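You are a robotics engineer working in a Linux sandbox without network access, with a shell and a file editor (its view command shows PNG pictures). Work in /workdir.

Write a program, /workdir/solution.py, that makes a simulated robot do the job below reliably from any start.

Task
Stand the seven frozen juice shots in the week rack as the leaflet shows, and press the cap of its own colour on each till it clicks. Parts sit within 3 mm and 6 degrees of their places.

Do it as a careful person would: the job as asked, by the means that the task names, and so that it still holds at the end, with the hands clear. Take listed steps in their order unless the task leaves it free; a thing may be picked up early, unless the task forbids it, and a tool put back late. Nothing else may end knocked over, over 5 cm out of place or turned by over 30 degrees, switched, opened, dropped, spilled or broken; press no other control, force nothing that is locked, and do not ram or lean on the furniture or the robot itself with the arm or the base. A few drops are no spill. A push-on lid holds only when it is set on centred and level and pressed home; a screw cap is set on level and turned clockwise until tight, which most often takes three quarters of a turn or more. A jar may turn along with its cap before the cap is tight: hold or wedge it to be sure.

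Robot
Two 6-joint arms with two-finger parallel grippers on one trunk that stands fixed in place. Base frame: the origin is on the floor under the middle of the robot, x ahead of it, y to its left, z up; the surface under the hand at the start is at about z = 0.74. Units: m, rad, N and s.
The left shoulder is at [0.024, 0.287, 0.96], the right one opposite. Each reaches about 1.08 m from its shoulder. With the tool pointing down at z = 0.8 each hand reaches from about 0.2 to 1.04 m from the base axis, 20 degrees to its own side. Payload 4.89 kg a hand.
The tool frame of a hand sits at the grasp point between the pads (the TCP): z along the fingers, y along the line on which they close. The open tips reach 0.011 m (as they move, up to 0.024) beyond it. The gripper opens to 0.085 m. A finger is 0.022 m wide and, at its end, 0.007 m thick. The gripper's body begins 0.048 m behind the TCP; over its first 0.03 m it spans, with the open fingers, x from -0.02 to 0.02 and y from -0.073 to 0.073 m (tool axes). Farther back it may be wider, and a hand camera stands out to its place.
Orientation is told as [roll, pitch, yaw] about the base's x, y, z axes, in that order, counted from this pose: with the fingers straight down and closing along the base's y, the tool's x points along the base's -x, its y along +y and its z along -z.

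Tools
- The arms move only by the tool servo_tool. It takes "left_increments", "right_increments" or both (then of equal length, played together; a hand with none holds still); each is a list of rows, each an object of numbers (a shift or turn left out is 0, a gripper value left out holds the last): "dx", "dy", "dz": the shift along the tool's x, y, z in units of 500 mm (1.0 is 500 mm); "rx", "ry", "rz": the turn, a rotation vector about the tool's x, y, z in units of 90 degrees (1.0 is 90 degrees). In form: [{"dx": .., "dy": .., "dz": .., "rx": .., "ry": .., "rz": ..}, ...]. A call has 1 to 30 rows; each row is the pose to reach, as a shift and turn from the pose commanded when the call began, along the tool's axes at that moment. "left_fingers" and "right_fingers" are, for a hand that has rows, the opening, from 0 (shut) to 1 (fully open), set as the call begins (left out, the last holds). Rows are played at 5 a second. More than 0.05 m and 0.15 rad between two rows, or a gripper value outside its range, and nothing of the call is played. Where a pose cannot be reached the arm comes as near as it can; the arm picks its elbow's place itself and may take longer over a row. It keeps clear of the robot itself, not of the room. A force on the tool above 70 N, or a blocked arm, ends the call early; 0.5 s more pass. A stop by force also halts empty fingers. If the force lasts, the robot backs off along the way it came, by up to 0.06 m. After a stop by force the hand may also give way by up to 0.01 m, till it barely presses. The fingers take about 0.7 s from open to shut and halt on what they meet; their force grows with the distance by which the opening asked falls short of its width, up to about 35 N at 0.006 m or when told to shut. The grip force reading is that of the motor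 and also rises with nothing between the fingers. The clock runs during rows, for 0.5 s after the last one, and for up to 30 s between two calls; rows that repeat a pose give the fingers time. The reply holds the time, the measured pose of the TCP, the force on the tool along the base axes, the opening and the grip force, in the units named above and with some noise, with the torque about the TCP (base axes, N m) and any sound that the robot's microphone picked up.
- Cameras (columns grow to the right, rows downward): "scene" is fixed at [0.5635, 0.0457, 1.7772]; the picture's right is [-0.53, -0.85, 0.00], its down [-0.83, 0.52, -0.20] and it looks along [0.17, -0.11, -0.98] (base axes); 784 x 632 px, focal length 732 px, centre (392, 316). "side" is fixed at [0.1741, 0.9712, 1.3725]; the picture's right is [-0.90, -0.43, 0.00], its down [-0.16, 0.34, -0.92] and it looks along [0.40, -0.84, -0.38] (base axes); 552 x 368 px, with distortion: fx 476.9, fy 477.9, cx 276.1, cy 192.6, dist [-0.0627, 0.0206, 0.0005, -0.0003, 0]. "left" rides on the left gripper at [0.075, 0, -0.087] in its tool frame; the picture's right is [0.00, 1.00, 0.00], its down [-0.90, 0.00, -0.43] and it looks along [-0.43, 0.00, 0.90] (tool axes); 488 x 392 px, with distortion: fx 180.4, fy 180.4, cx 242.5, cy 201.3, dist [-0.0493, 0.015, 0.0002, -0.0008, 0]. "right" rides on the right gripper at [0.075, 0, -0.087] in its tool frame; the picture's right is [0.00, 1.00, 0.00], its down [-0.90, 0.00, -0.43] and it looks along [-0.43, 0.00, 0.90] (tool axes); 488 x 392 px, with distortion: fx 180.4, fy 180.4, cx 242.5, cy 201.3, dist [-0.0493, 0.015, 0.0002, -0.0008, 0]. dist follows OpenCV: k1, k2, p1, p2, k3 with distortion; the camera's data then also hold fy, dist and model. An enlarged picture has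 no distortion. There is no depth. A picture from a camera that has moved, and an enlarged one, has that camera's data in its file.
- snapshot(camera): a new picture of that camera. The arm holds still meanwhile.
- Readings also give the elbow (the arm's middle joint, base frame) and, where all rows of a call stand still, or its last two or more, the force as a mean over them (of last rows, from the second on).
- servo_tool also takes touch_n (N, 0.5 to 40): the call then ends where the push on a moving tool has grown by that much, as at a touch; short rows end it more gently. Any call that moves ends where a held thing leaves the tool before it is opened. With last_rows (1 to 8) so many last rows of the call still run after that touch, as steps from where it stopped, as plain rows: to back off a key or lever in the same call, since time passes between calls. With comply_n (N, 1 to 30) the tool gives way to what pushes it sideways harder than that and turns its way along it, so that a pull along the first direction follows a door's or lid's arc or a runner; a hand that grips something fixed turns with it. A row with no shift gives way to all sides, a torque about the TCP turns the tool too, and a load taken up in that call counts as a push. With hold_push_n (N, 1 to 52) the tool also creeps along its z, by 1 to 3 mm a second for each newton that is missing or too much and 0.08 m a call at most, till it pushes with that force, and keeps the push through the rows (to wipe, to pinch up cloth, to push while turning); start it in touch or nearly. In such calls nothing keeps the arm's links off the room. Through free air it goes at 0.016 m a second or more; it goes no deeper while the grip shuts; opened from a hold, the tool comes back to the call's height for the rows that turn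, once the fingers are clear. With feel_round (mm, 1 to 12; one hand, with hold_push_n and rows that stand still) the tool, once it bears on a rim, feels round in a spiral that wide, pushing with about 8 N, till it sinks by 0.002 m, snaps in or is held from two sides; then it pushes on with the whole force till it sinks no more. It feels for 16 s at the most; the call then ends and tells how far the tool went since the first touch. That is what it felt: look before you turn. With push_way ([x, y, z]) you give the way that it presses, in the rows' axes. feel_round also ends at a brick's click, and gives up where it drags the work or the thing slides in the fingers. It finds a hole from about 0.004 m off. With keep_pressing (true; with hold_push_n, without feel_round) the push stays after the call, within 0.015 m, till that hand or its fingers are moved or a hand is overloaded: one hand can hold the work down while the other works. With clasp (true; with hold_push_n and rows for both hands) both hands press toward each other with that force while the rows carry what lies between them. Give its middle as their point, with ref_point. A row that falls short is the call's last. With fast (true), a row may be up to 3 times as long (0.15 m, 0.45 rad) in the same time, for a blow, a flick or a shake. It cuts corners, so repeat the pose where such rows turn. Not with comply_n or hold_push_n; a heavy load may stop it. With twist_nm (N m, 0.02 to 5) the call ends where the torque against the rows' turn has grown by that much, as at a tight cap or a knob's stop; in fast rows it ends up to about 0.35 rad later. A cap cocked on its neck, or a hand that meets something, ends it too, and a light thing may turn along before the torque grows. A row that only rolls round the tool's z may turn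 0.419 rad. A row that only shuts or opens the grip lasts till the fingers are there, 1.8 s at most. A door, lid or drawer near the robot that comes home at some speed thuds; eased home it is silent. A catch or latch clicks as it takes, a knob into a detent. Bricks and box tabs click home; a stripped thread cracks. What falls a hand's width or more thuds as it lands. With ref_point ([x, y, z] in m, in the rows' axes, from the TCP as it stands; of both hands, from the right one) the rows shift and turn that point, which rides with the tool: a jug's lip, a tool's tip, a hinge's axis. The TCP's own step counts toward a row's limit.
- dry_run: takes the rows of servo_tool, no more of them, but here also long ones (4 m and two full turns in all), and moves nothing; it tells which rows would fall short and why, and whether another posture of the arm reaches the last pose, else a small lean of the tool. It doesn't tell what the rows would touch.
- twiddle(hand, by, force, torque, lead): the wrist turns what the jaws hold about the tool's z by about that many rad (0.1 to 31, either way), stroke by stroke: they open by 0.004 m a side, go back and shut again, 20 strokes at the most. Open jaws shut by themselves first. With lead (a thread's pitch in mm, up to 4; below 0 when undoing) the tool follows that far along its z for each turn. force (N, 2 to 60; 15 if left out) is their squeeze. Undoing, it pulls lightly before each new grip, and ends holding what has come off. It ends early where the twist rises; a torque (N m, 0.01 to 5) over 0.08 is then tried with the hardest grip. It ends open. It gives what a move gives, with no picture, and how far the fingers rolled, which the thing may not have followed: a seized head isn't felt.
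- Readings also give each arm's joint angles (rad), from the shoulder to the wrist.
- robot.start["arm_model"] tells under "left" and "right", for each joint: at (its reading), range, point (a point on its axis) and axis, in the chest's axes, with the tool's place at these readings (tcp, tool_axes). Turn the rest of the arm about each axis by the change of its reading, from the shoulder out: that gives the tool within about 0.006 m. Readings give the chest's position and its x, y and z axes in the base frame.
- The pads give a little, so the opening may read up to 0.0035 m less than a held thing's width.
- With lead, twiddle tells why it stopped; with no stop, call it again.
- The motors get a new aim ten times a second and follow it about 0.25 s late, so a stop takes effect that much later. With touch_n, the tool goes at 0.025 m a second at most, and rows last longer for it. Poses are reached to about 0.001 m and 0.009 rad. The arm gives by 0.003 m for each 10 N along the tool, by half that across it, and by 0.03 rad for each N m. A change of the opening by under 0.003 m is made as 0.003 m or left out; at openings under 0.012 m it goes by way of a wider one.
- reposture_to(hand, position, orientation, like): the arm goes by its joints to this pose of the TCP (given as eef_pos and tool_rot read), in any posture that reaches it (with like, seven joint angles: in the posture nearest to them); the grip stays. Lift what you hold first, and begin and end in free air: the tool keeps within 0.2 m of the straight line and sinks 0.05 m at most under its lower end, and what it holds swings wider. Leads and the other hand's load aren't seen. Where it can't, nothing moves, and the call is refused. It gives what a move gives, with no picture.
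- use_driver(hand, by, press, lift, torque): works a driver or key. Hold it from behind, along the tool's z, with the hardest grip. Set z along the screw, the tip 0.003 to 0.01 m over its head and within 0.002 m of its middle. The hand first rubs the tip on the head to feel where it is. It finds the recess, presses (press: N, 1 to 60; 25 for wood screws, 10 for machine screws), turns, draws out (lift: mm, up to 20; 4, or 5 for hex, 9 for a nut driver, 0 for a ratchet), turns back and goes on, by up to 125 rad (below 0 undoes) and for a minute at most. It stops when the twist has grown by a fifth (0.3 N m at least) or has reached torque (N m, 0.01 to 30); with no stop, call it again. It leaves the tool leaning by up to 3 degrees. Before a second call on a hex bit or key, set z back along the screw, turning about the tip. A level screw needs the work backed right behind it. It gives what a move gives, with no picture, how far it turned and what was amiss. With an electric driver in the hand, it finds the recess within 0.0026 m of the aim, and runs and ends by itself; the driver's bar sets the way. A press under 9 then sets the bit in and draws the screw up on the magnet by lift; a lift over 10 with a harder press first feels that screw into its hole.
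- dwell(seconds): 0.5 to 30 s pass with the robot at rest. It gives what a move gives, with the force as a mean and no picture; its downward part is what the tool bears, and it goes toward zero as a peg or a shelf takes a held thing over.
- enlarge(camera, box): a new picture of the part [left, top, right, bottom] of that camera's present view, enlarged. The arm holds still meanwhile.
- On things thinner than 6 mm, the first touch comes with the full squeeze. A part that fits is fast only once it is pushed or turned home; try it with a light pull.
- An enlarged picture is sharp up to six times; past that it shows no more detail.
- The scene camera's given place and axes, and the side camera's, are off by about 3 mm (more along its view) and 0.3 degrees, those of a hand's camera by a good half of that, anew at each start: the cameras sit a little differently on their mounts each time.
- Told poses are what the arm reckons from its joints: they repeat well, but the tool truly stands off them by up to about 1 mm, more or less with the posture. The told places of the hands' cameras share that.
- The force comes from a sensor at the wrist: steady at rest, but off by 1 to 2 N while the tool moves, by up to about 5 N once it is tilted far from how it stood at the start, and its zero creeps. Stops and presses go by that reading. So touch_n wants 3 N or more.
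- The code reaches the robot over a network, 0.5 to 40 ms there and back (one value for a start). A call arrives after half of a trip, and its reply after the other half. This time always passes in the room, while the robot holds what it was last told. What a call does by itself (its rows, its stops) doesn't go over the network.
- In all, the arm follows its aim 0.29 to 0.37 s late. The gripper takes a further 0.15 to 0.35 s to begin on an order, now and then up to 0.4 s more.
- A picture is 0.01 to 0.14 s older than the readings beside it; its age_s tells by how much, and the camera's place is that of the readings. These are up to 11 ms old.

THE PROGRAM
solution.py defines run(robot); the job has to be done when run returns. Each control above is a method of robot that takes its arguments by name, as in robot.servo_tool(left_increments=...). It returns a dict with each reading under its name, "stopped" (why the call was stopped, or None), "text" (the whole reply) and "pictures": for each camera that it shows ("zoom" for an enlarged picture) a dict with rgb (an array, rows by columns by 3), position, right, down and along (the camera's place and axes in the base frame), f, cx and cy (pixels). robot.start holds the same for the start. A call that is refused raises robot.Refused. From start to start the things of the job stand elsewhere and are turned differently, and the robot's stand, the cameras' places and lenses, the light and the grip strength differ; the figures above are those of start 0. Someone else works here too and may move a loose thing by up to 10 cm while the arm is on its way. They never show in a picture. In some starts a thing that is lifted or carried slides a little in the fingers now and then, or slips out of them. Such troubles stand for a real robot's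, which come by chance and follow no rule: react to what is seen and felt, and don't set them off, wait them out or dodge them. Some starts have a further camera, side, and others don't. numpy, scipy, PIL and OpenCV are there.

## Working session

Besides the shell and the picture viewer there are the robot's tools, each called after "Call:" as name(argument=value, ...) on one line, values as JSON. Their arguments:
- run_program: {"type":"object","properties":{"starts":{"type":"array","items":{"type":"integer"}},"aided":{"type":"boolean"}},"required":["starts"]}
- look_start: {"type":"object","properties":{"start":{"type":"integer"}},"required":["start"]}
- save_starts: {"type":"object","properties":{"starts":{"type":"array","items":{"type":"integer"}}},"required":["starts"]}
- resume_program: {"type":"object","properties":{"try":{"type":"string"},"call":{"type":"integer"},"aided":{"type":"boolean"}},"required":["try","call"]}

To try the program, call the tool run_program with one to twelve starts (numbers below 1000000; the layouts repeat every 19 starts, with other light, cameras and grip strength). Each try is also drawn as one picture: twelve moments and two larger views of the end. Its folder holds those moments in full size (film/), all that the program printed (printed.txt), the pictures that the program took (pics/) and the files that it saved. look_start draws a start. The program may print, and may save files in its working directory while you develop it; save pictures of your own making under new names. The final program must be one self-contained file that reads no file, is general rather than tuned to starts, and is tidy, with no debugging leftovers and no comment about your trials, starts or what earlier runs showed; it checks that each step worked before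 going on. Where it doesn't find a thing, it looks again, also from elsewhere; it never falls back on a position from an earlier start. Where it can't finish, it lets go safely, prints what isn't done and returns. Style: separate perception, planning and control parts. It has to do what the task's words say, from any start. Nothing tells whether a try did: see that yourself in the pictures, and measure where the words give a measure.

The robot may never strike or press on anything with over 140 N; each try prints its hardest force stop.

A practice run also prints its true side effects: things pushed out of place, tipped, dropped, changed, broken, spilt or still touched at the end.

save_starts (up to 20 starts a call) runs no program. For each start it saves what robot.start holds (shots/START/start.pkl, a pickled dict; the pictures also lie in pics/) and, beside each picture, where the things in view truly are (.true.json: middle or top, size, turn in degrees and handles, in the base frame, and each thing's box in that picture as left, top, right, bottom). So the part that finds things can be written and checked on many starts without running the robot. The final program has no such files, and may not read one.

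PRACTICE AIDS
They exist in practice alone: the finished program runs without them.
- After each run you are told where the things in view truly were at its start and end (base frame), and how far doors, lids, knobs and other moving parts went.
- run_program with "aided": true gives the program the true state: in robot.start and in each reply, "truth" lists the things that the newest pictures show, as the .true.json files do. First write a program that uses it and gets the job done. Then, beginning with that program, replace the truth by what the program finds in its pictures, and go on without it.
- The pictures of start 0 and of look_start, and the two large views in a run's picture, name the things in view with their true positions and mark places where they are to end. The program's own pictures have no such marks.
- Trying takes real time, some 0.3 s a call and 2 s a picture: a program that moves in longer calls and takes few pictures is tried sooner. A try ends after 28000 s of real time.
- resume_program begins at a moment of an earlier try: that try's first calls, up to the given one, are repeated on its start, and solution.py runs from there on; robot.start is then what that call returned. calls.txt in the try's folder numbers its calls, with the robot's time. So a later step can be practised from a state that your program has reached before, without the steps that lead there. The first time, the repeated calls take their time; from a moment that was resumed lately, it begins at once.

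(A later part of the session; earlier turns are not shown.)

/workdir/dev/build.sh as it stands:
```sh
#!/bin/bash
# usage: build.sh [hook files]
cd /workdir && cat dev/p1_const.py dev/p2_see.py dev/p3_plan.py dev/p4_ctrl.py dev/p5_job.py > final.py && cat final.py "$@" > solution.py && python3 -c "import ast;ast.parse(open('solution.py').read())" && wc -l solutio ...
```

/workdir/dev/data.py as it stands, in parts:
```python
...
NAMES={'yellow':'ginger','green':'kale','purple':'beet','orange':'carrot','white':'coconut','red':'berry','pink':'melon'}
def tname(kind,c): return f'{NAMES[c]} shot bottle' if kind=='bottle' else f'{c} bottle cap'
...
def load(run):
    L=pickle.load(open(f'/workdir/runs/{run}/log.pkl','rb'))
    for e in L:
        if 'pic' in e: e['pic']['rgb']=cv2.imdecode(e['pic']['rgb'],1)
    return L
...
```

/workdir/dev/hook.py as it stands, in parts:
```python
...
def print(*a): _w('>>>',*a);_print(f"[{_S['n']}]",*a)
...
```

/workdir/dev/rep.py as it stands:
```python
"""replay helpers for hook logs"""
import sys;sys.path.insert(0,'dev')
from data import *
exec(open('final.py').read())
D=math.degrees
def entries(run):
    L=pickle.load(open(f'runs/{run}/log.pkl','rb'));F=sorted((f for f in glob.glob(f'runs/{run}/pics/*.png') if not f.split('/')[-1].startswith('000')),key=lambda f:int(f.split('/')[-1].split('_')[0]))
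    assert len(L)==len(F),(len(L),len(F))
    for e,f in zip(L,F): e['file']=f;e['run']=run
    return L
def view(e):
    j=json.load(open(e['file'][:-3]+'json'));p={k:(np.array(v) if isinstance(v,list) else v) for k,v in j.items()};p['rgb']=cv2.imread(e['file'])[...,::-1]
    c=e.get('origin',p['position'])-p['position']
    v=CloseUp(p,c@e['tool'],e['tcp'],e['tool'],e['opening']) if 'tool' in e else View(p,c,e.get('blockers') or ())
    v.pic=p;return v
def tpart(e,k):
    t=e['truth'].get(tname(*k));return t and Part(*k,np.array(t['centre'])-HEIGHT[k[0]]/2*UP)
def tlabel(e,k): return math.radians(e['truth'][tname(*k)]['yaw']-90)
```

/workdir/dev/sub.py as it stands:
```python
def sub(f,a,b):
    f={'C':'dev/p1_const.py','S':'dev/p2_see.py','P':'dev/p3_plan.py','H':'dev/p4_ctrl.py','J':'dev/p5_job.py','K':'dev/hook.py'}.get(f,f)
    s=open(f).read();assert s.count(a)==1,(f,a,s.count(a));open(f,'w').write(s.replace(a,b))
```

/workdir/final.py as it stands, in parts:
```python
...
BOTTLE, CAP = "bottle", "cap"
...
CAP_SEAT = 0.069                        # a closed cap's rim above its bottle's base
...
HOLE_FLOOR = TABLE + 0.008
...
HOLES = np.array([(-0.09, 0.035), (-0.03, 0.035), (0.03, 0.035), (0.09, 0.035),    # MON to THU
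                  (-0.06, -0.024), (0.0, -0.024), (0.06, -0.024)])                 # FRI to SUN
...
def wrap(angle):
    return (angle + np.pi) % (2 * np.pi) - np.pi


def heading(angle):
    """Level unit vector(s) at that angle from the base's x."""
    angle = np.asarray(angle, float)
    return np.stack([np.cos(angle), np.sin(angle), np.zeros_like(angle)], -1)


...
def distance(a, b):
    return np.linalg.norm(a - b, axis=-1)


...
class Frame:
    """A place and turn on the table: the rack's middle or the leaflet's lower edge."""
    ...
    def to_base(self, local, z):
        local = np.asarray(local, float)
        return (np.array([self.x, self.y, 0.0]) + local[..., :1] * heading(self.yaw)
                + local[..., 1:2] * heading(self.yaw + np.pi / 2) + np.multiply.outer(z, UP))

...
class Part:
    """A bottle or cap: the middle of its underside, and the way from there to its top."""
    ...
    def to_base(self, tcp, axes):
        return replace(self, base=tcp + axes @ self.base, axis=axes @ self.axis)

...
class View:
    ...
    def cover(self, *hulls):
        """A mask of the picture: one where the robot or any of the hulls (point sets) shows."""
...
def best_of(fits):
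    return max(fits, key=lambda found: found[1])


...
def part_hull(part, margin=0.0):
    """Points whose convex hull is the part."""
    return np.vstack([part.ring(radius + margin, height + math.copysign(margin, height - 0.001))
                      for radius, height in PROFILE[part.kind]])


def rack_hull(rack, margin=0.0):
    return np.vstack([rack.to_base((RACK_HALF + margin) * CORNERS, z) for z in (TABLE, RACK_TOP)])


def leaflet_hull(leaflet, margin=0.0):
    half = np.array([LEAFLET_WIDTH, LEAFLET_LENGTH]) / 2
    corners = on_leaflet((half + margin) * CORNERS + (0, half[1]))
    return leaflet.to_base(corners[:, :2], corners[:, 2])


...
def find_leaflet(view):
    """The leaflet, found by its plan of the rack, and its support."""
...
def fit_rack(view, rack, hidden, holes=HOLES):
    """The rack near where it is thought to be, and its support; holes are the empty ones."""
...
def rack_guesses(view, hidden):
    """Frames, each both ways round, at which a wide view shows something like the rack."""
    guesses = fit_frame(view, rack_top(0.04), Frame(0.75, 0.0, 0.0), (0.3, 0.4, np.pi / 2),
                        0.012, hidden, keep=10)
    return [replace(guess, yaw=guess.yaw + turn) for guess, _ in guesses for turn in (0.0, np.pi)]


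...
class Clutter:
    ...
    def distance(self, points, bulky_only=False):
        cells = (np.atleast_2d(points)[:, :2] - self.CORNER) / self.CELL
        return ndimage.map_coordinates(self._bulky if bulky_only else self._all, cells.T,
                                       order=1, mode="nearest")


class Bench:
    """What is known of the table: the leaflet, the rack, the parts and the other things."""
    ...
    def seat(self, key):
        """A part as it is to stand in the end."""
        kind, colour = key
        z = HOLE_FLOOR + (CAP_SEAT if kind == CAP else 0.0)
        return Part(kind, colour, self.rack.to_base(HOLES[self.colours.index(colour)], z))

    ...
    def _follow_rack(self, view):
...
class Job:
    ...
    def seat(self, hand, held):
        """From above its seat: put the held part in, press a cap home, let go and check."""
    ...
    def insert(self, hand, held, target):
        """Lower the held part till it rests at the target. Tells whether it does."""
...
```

```bash
cd /workdir; python3 - <<'E'
import sys;sys.path.insert(0,'dev')
from sub import sub
sub('S','''    def _follow_rack(self, view):
        hidden = view.cover(leaflet_hull(self.leaflet))
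        empty = HOLES[[(BOTTLE, colour) not in self.placed for colour in self.colours]]
        guesses = [guess for guess in rack_guesses(view, hidden)
                   if abs(wrap(guess.yaw - self.rack.yaw)) < np.pi / 2]
        rack, _ = best_of(fit_rack(view, guess, hidden, empty) for guess in [self.rack, *guesses])
        if distance(rack_hull(rack), rack_hull(self.rack)).max() > 0.008:
            self.rack = rack
''','''    def _follow_rack(self, view):
        """Take up a move of the rack, where the view leaves no doubt about one."""
        def fitted(rack):
            seated = [part_hull(self.seat(key, rack), 0.003) for key in self.placed]
            return fit_rack(view, rack, view.cover(leaflet, *seated), empty)

        def moved_by(rack):
            return distance(rack_hull(rack), rack_hull(self.rack))

        leaflet = leaflet_hull(self.leaflet)
        empty = HOLES[[(BOTTLE, colour) not in self.placed for colour in self.colours]]
        guesses = [guess for guess in rack_guesses(view, view.cover(leaflet))
                   if moved_by(guess).mean() < 0.13]
        rack, support = best_of(map(fitted, [self.rack, *guesses]))
        if support > MOVED_RACK_SUPPORT and moved_by(rack).max() > 0.008:
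            self.rack = rack
''')
sub('S','''    def seat(self, key):
        """A part as it is to stand in the end."""
        kind, colour = key
        z = HOLE_FLOOR + (CAP_SEAT if kind == CAP else 0.0)
        return Part(kind, colour, self.rack.to_base(HOLES[self.colours.index(colour)], z))
''','''    def seat(self, key, rack=None):
        """A part as it is to stand in the end."""
        kind, colour = key
        hole, z = HOLES[self.colours.index(colour)], HOLE_FLOOR + CAP_SEAT * (kind == CAP)
        return Part(kind, colour, (rack or self.rack).to_base(hole, z))
''')
sub('S','''LEAST_FRAME_SUPPORT = 0.7                   # of the rack's or the leaflet's outline
''','''LEAST_FRAME_SUPPORT = 0.7                   # of the rack's or the leaflet's outline
MOVED_RACK_SUPPORT = 0.75                   # of the rack's outline at a new place
''')
E
dev/build.sh dev/hook.py
cat > dev/t41.py <<'E'
import sys;sys.path.insert(0,'dev')
from rep import *
import os,time
COL7=list(NAMES);rng=np.random.default_rng(0)
for run in sorted(os.listdir('runs')):
    if run[:3] not in('011','014') or not os.path.exists(f'runs/{run}/log.pkl'): continue
    L=entries(run)
    S=[e for e in L if e.get('tag')=='survey']
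    leaflet,_=find_leaflet(view(S[1]))
    out=[]
    seen=set()
    for e in S[1:]:
        n=len(e['placed'])
        if n in seen or n not in(0,3,8,11,13): continue
        seen.add(n)
        v=view(e);t=e['truth']['week rack'];rack=Frame(*t['centre'][:2],math.radians(t['yaw']))
        o=[]
        for d in(0,0.02,0.06,0.1):
            w=d*heading(rng.uniform(0,6.3))
            b=Bench(leaflet,Frame(rack.x+w[0],rack.y+w[1],rack.yaw+(d>0)*rng.uniform(-.3,.3)),COL7);b.placed=set(e['placed'])
            b._follow_rack(v);o.append(f"{1000*distance(rack_hull(b.rack),rack_hull(rack)).max():.0f}")
        out.append(f"{n}:"+'/'.join(o))
    print(run,*out,flush=True)
E
python3 dev/t41.py
```

```text
2095 solution.py
011_start1 0:0/2/2/2 3:0/2/2/2 8:0/2/2/2 11:0/2/2/2 13:0/2/2/2
011_start10 0:0/1/1/1 3:0/1/1/1 8:0/1/1/1 11:0/1/1/1 13:0/1/1/1
011_start11 0:0/3/3/3 3:0/2/2/2 8:0/3/3/3 11:0/3/3/3 13:0/3/3/3
011_start12 0:0/1/2/2 3:0/2/2/2 8:0/2/2/2 11:0/2/2/2 13:0/2/2/2
011_start15 0:0/1/1/1 3:0/1/1/1 8:0/1/1/1 11:0/1/1/1 13:0/1/1/1
011_start2 0:0/2/2/2 3:0/2/2/2 8:0/2/2/2 11:0/2/2/2 13:0/2/2/2
011_start3 0:0/3/3/3 3:0/3/3/3 8:0/3/3/3 11:0/3/3/3 13:0/3/3/3
011_start5 0:0/2/2/2
011_start6 0:0/2/2/2 3:0/2/2/2 8:0/2/2/2 11:0/2/2/2 13:0/2/2/2
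011_start7 0:0/2/2/2 3:0/1/1/1 8:0/1/1/1 11:0/1/1/1 13:0/1/1/1
011_start8 0:0/1/1/1 3:0/1/1/1 8:0/1/1/1 11:0/1/1/1 13:0/1/1/1
011_start9 0:0/1/1/1 3:0/1/1/1 8:0/1/1/1 11:0/1/1/1 13:0/1/1/1
014_start13 0:0/2/2/2 3:0/2/2/2 8:0/2/2/2 11:0/2/2/2 13:0/2/2/2
014_start14 0:0/1/1/1 3:0/1/1/1 8:0/1/1/1 11:0/2/2/2 13:0/2/2/2
014_start16 0:0/2/2/2 3:0/2/2/2 8:0/2/2/2 11:0/2/2/2 13:0/2/2/2
014_start18 0:0/2/2/2 3:0/2/2/2 8:0/2/2/2 11:0/2/2/2 13:0/2/2/2
014_start5 0:0/2/2/2 3:0/2/2/2 8:0/2/2/2 11:0/2/2/2 13:0/2/2/2
014_start9 0:0/1/1/1 3:0/1/1/1 8:0/1/1/1 11:0/1/1/1 13:0/1/1/1
```

```bash
cd /workdir; for r in 014_start9:white 014_start13:yellow 014_start14:green; do run=${r%%:*}; c=${r##*:}; echo "== $r"; awk -v c="$c bottle t=" '/^\[[0-9]+\] [a-z]+ (bottle|cap) t=/{on=index($0,c)>0} on' runs/$run/trace.txt | cut -c1-170 | tail -32; grep final runs/$run/trace.txt; done
```

```text
== 014_start9:white
[291] white bottle t=568
[293]   recognise white bottle 0.02 standing 0.46 lying 0.30 err(0.1 -0.8 0.0) lab -1 doubt 1
[293]  hop right tilt 10>10 yaw 95>-14 cost 0.3 seat True
[295]   confirm 0.012 standing 0.48 d(0.2 -0.2 0.0) err(0.3 -0.9 0.0) lab -1 doubt 1
[300]   confirm 0.005 standing 0.53 d(-0.2 0.9 0.0) err(0.1 0.0 0.0) lab -1 doubt 0
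[305] >>> white bottle: it slipped out of the fingers
[307]   survey OFF white bottleerr(-9.5 -7.0 23.0) TILT90
[307] white bottle t=594
[309]    orient [-0.64  0.77  0.  ] standing 0.28 lying 0.57
[309]   recognise white bottle 0.02  AXIS [-0.64  0.77  0.  ] err(0.3 -0.8 -0.5) TILT90
[311]   confirm 0.005 lying 0.58 d(-0.3 -0.3 0.0) err(0.1 -1.0 -0.5) TILT90
[311]    orient [-0.64  0.77  0.  ] 
[311]  hop left tilt 48>-42 yaw -50>-50 cost 2.2 seat False
[314]   confirm 0.012 lying 0.57 d(0.5 1.0 0.0) err(0.6 0.1 -0.5) TILT90
[317]   confirm 0.005 lying 0.70 d(-0.8 1.1 0.0) err(-0.3 1.1 -0.5) TILT90
[321]    lower 0.1142 4.0 touch [0.6473 0.1337 0.7989]
[322]   set_down dz (1.2 1.0 -0.6)
[325] white bottle t=633
[327]   recognise white bottle 0.02 standing 0.47 lying 0.29 err(0.1 -0.3 0.0) lab -74 doubt 90
[330]   confirm 0.006 standing 0.54 d(1.1 -0.6 0.0) err(1.2 -0.8 0.0) lab -2 doubt 3
[330]  hop left tilt 0>0 yaw -60>4 cost 0.1 seat True
[332]   confirm 0.012 standing 0.53 d(-0.6 1.3 0.0) err(0.7 0.5 0.0) lab -2 doubt 2
[337]   confirm 0.005 standing 0.56 d(-0.2 0.0 0.0) err(0.5 0.5 0.0) lab -1 doubt 1
[341]   held held 0.69 rack 0.76 hole 0.88 err(-0.1 -0.1 0.0) lab 1 seat err(-0.1 0.4) REL(0.1 0.6)
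[344]   insert True miss (0.1 -0.4 -0.1)
[348]   confirm 0.005 standing 0.60 d(0.9 0.6 0.0) err(0.8 0.1 0.0) lab 0 doubt 2
[595] >>> final 1.2/1/36 0.8/0/36 1.1/-1/36 1.3/0/36 1.3/7/36 1.2/-1/36 0.2/0/36
== 014_start13:yellow
[9] yellow bottle t=50
[11]   recognise yellow bottle 0.02 standing 0.63 lying 0.37 err(1.4 1.0 0.0) lab 0 doubt 2
[11]  hop left tilt 0>0 yaw 25>-88 cost 0.2 seat True
[14]   confirm 0.012 standing 0.64 d(-2.8 -0.9 0.0) err(-1.4 0.1 0.0) lab 0 doubt 2
[19]   confirm 0.005 standing 0.61 d(0.2 0.0 0.0) err(-1.2 0.1 0.0) lab 0 doubt 2
[23]    !  ['heard: thud'] F [-0.5, 0.2, 0.4] [0.7344, 0.0683, 0.9127]
[24] >>> yellow bottle: it slipped out of the fingers
[26] yellow bottle t=81
[28]   recognise yellow bottle 0.02 standing 0.68 lying 0.38 err(-0.6 0.4 0.0) lab 28 doubt 83
[31]   confirm 0.006 standing 0.59 d(0.4 1.3 0.0) err(-0.2 1.7 0.0) lab 5 doubt 6
[33]   confirm 0.006 standing 0.61 d(1.7 -0.6 0.0) err(1.4 1.1 0.0) lab 1 doubt 1
[33]  hop left tilt 0>0 yaw -5>-121 cost 0.3 seat True
[36]   confirm 0.012 standing 0.66 d(-2.4 -0.9 0.0) err(-1.0 0.2 0.0) lab 1 doubt 1
[39]   confirm 0.005 standing 0.63 d(-0.4 0.2 0.0) err(-1.4 0.4 0.0) lab 1 doubt 1
[43]   held held 0.63 rack 0.67 hole 0.85 err(1.2 -0.3 -0.2) lab 2 seat err(0.5 -0.9) REL(-0.7 -0.6)
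[47]    lower 0.0234 8.0 touch [0.8123 0.0634 0.8106]
[47]   insert True miss (-0.0 0.1 0.2)
[51]   confirm 0.005 standing 0.65 d(1.1 -0.6 0.0) err(0.4 0.1 0.0) lab 2 doubt 5
[53]   confirm 0.006 standing 0.63 d(-2.1 0.4 0.0) err(-1.6 0.5 0.0) lab -1 doubt 2
[477] >>> final 1.4/-4/36 1.0/-1/36 1.6/-2/36 0.3/0/36 0.4/0/36 1.1/-1/36 0.7/0/36
== 014_start14:green
[29] green bottle t=96
[31]   recognise green bottle 0.02 standing 0.72 lying 0.35 err(-0.1 -0.7 0.0) lab -22 doubt 83
[34]   confirm 0.006 standing 0.72 d(-0.8 -0.6 0.0) err(-0.9 -1.2 0.0) lab 0 doubt 2
[34]  hop left tilt 0>0 yaw -40>68 cost 0.3 seat True
[36]   confirm 0.012 standing 0.71 d(0.9 0.6 0.0) err(0.1 -0.7 0.0) lab 0 doubt 1
[39]   confirm 0.005 standing 0.66 d(0.0 0.6 0.0) err(0.1 -0.1 0.0) lab 0 doubt 1
[44] >>> green bottle: it slipped out of the fingers
[46]   survey MISSING green bottle
[46] green bottle t=132
[48]   recognise green bottle 0.055 lying 0.57 standing 0.34 standing 0.36 standing 0.50 err(-0.8 -0.6 0.0) lab -2 doubt 85
[50]   confirm 0.005 standing 0.56 d(-0.6 0.4 0.0) err(-1.3 -0.2 0.0) lab -0 doubt 4
[52]   confirm 0.006 standing 0.69 d(0.7 0.4 0.0) err(-0.6 0.2 0.0) lab -0 doubt 2
[52]  hop right tilt 0>0 yaw -35>84 cost 0.3 seat True
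[54]   confirm 0.012 standing 0.62 d(-0.4 -0.2 0.0) err(-1.0 0.0 0.0) lab -0 doubt 0
[57]   confirm 0.005 standing 0.53 d(0.0 0.0 0.0) err(-1.0 0.0 0.0) lab -0 doubt 0
[61]   held held 0.68 rack 0.83 hole 0.84 err(-0.6 -0.3 -0.7) lab -0 seat err(0.6 -0.7) REL(1.1 -0.3)
[64]   insert True miss (-0.2 0.2 0.2)
[68]   confirm 0.005 standing 0.68 d(0.4 -0.9 0.0) err(-0.1 -0.4 0.0) lab -0 doubt 2
[379] >>> final 0.9/2/36 1.2/4/36 0.6/-1/36 0.9/0/36 1.2/1/36 0.5/1/36 0.2/0/36
```

```bash
cd /workdir; cat > dev/t42.py <<'E'
import sys;sys.path.insert(0,'dev')
from data import *
import os
for run in sorted(os.listdir('runs')):
    if run[:3] not in sys.argv[1:] or not os.path.exists(f'runs/{run}/log.pkl'): continue
    L=pickle.load(open(f'runs/{run}/log.pkl','rb'))
    o=[]
    for c in NAMES:
        h=[]
        for e in L:
            T=e['truth'];b=T.get(tname('bottle',c));r=T.get('week rack')
            if e.get('tag')=='survey' and ('bottle',c) in e['placed'] and b:
                y=round((b['yaw']-r['yaw']+180)%360-180)
                if not h or h[-1][1]!=y: h.append((e['n'],y,('cap',c) in e['placed']))
        o.append('>'.join(f"{y}{'c' if cp else ''}" for n,y,cp in h))
    print(run,' '.join(o))
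E
python3 dev/t42.py 010 011 012 014; awk '/^\[[0-9]+\] [a-z]+ (bottle|cap) t=/{on=index($0,"white cap t=")>0} on' runs/014_start9/trace.txt | cut -c1-170 | tail -22
```

```text
010_start0 0 0 -1 0 -3 -1 2
010_start4 0>-1 0>-1 0 0 0 -1 -5
011_start1 0 1 -2 0 0 0 1
011_start10 0 -1 1>0c 0 3 0>1c 1
011_start11 1>2c 0>1c 0>1c 0 1>2c 1 1
011_start12 1 0 0 0 1 -1 0
011_start15 0 0 2 0 0 -6 -3
011_start2 -1 -1 1 -1 0 0 -1
011_start3 0 -6 -2 0 1 0 -1>0c
011_start5       
011_start6 0 0 -1 -1 0 -2 -1
011_start7 0 0 0 1 2 0 2
011_start8 -2 1 1 0 0 -1 2
011_start9 -2>-1>-2c 0 0 0 0 0>-1>0c 0
014_start13 -3>-4c>-3c>-4c -1 -2 0 0 -1 0
014_start14 2 4 -1 0 1 1 0
014_start16 0>-1 0>-1c 2 0 1>2c -1>1 1
014_start18 0 0 0 1 1 1 2
014_start5 0>-1c 1 0 -1 -1 -1 2
014_start9 1 0 -1 0 1>8>7c -1 0
[457] white cap t=867
[460]   recognise white cap 0.02 standing 0.70 lying 0.42 bore 0.14 err(-0.1 -0.3 0.0)
[460]  hop right tilt 0>0 yaw 20>20 cost 0.7 seat True
[462]   confirm 0.012 standing 0.69 d(0.2 -0.4 0.0) err(0.1 -0.6 0.0)
[464]   confirm 0.005 standing 0.63 d(0.7 0.6 0.0) err(0.8 -0.1 0.0)
[468]    !  ['heard: thud'] F [-1.0, -0.3, -0.3] [0.7469, -0.2317, 0.8971]
[469] >>> white cap: it slipped out of the fingers
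[471] white cap t=889
[473]   recognise white cap 0.02 standing 0.70 lying 0.42 bore 0.11 err(-0.4 -0.4 0.0)
[473]  hop right tilt 0>0 yaw 25>25 cost 0.7 seat True
[475]   confirm 0.012 standing 0.70 d(0.2 0.0 0.0) err(-0.2 -0.4 0.0)
[477]   confirm 0.005 standing 0.60 d(0.4 0.4 0.0) err(0.1 -0.1 0.0)
[482]   held held 0.72 standing 0.68 err(0.8 -0.4 -0.5) seat err(0.9 -0.4) REL(0.1 0.0)
[484]   insert True miss (-0.1 -0.8 -1.1)
[485]    !  ['heard: snap'] F [-2.9, -1.1, 17.4] [0.7971, 0.0418, 0.8434]
[489]   confirm 0.005 standing 0.69 d(-0.6 -0.2 0.0) err(0.3 -0.6 0.0)
```

```bash
cd /workdir; python3 - <<'E'
import sys;sys.path.insert(0,'dev')
from data import *
L=pickle.load(open('runs/014_start9/log.pkl','rb'));p=None
for e in L:
    b=e['truth']['coconut shot bottle'];r=e['truth']['week rack']
    x=(b['yaw'],tuple(b['centre']),r['yaw'],tuple(r['centre']))
    if e['n']>340 and x!=p: print(e['n'],x)
    p=x
E
awk -F'[][]' '$2>=348 && $2<=456' runs/014_start9/trace.txt | cut -c1-150
```

```text
341 (-86.0, (0.798, 0.042, 0.89), -88.0, (0.823, -0.018, 0.755))
348 (-87.0, (0.797, 0.042, 0.789), -88.0, (0.823, -0.018, 0.755))
370 (-80.0, (0.796, 0.042, 0.789), -88.0, (0.823, -0.018, 0.755))
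489 (-81.0, (0.796, 0.042, 0.789), -88.0, (0.823, -0.018, 0.755))
[348]   confirm 0.005 standing 0.60 d(0.9 0.6 0.0) err(0.8 0.1 0.0) lab 0 doubt 2
[350] red bottle t=678
[352]   recognise red bottle 0.02 standing 0.71 lying 0.35 err(0.6 -1.1 0.0) lab -27 doubt 84
[355]   confirm 0.006 standing 0.74 d(1.3 -0.9 0.0) err(1.9 -2.1 0.0) lab 0 doubt 2
[355]  hop left tilt 10>10 yaw -75>35 cost 0.7 seat True
[357]   confirm 0.012 standing 0.74 d(-0.2 1.7 0.0) err(1.7 -0.4 0.0) lab -1 doubt 2
[362]   confirm 0.005 standing 0.66 d(-0.4 0.6 0.0) err(1.4 0.2 0.0) lab 0 doubt 1
[367] >>> red bottle: it slipped out of the fingers
[370]   survey MISSING red bottle
[370] red bottle t=713
[372]    orient [-1.   -0.08  0.  ] standing 0.34 lying 0.73
[372]   recognise red bottle 0.028  AXIS [-1.   -0.08  0.  ] err(0.9 0.8 -0.5) TILT90
[374]   confirm 0.005 lying 0.72 d(0.8 -0.4 0.0) err(1.8 0.4 -0.5) TILT90
[374]    orient [-1.   -0.08  0.  ] 
[374]  hop left tilt 0>0 yaw 4>0 cost 0.1 seat False
[376]   confirm 0.012 lying 0.70 d(-1.6 0.1 0.0) err(0.1 0.5 -0.5) TILT90
[380]   confirm 0.005 lying 0.76 d(-0.4 0.2 0.0) err(-0.3 0.7 -0.5) TILT90
[384]    lower 0.1157 4.0 touch [0.6803 0.16   0.7719]
[385]   set_down dz (0.3 0.0 0.3)
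[388] red bottle t=746
[391]    orient [-1. -0.  0.] standing 0.31 lying 0.63
[391]   recognise red bottle 0.02  AXIS [-1. -0.  0.] err(0.4 -0.8 -0.5) TILT90
[393]   confirm 0.005 lying 0.62 d(-0.0 0.2 0.0) err(0.4 -0.4 -0.5) TILT90
[393]    orient [-1.  0.  0.] 
[393]  hop left tilt 40>-50 yaw -0>10 cost 2.3 seat False
[396]   confirm 0.012 lying 0.68 d(-0.8 1.2 0.0) err(-0.4 0.6 -0.5) TILT90
[401]   confirm 0.005 lying 0.64 d(-0.6 0.5 0.0) err(-1.1 0.7 -0.5) TILT90
[405]    lower 0.1142 4.0 touch [0.7101 0.1823 0.798 ]
[406]   set_down dz (-0.5 0.5 -0.1)
[409] red bottle t=785
[412]   recognise red bottle 0.02 standing 0.70 lying 0.35 err(0.8 -1.2 0.0) lab -51 doubt 84
[415]   confirm 0.006 standing 0.74 d(1.1 -0.8 0.0) err(1.9 -1.9 0.0) lab 1 doubt 2
[415]  hop left tilt 10>10 yaw -50>36 cost 0.6 seat True
[417]   confirm 0.012 standing 0.72 d(-0.9 1.9 0.0) err(1.0 -0.1 0.0) lab -0 doubt 2
[420]   confirm 0.005 standing 0.70 d(-0.4 0.4 0.0) err(0.6 0.3 0.0) lab -0 doubt 1
[424]   held held 0.66 rack 0.74 hole 0.88 err(-1.1 -0.3 -1.3) lab -0 seat err(-0.9 -0.0) REL(0.3 0.3)
[429]   insert True miss (0.2 -0.0 0.3)
[433]   confirm 0.005 standing 0.72 d(-0.9 -1.1 0.0) err(-1.8 -1.0 0.0) lab 0 doubt 1
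[435] pink bottle t=829
[437]   recognise pink bottle 0.02 standing 0.64 lying 0.31 err(0.0 0.6 0.0) lab -83 doubt 85
[439]   confirm 0.006 standing 0.63 d(1.7 -2.6 0.0) err(1.7 -2.1 0.0) lab 0 doubt 2
[439]  hop left tilt 10>10 yaw -90>36 cost 0.7 seat True
[441]   confirm 0.012 standing 0.61 d(-0.4 2.1 0.0) err(1.3 0.0 0.0) lab -0 doubt 2
[445]   confirm 0.005 standing 0.61 d(-0.2 0.2 0.0) err(1.1 0.2 0.0) lab -1 doubt 1
[449]   held held 0.66 rack 0.70 hole 0.87 err(-1.3 -0.9 -1.0) lab -0 seat err(-1.2 -0.2) REL(0.1 0.7)
[451]   insert True miss (-0.7 -0.1 0.2)
[455]   confirm 0.005 standing 0.57 d(0.9 0.4 0.0) err(-0.2 0.4 0.0) lab -2 doubt 1
```

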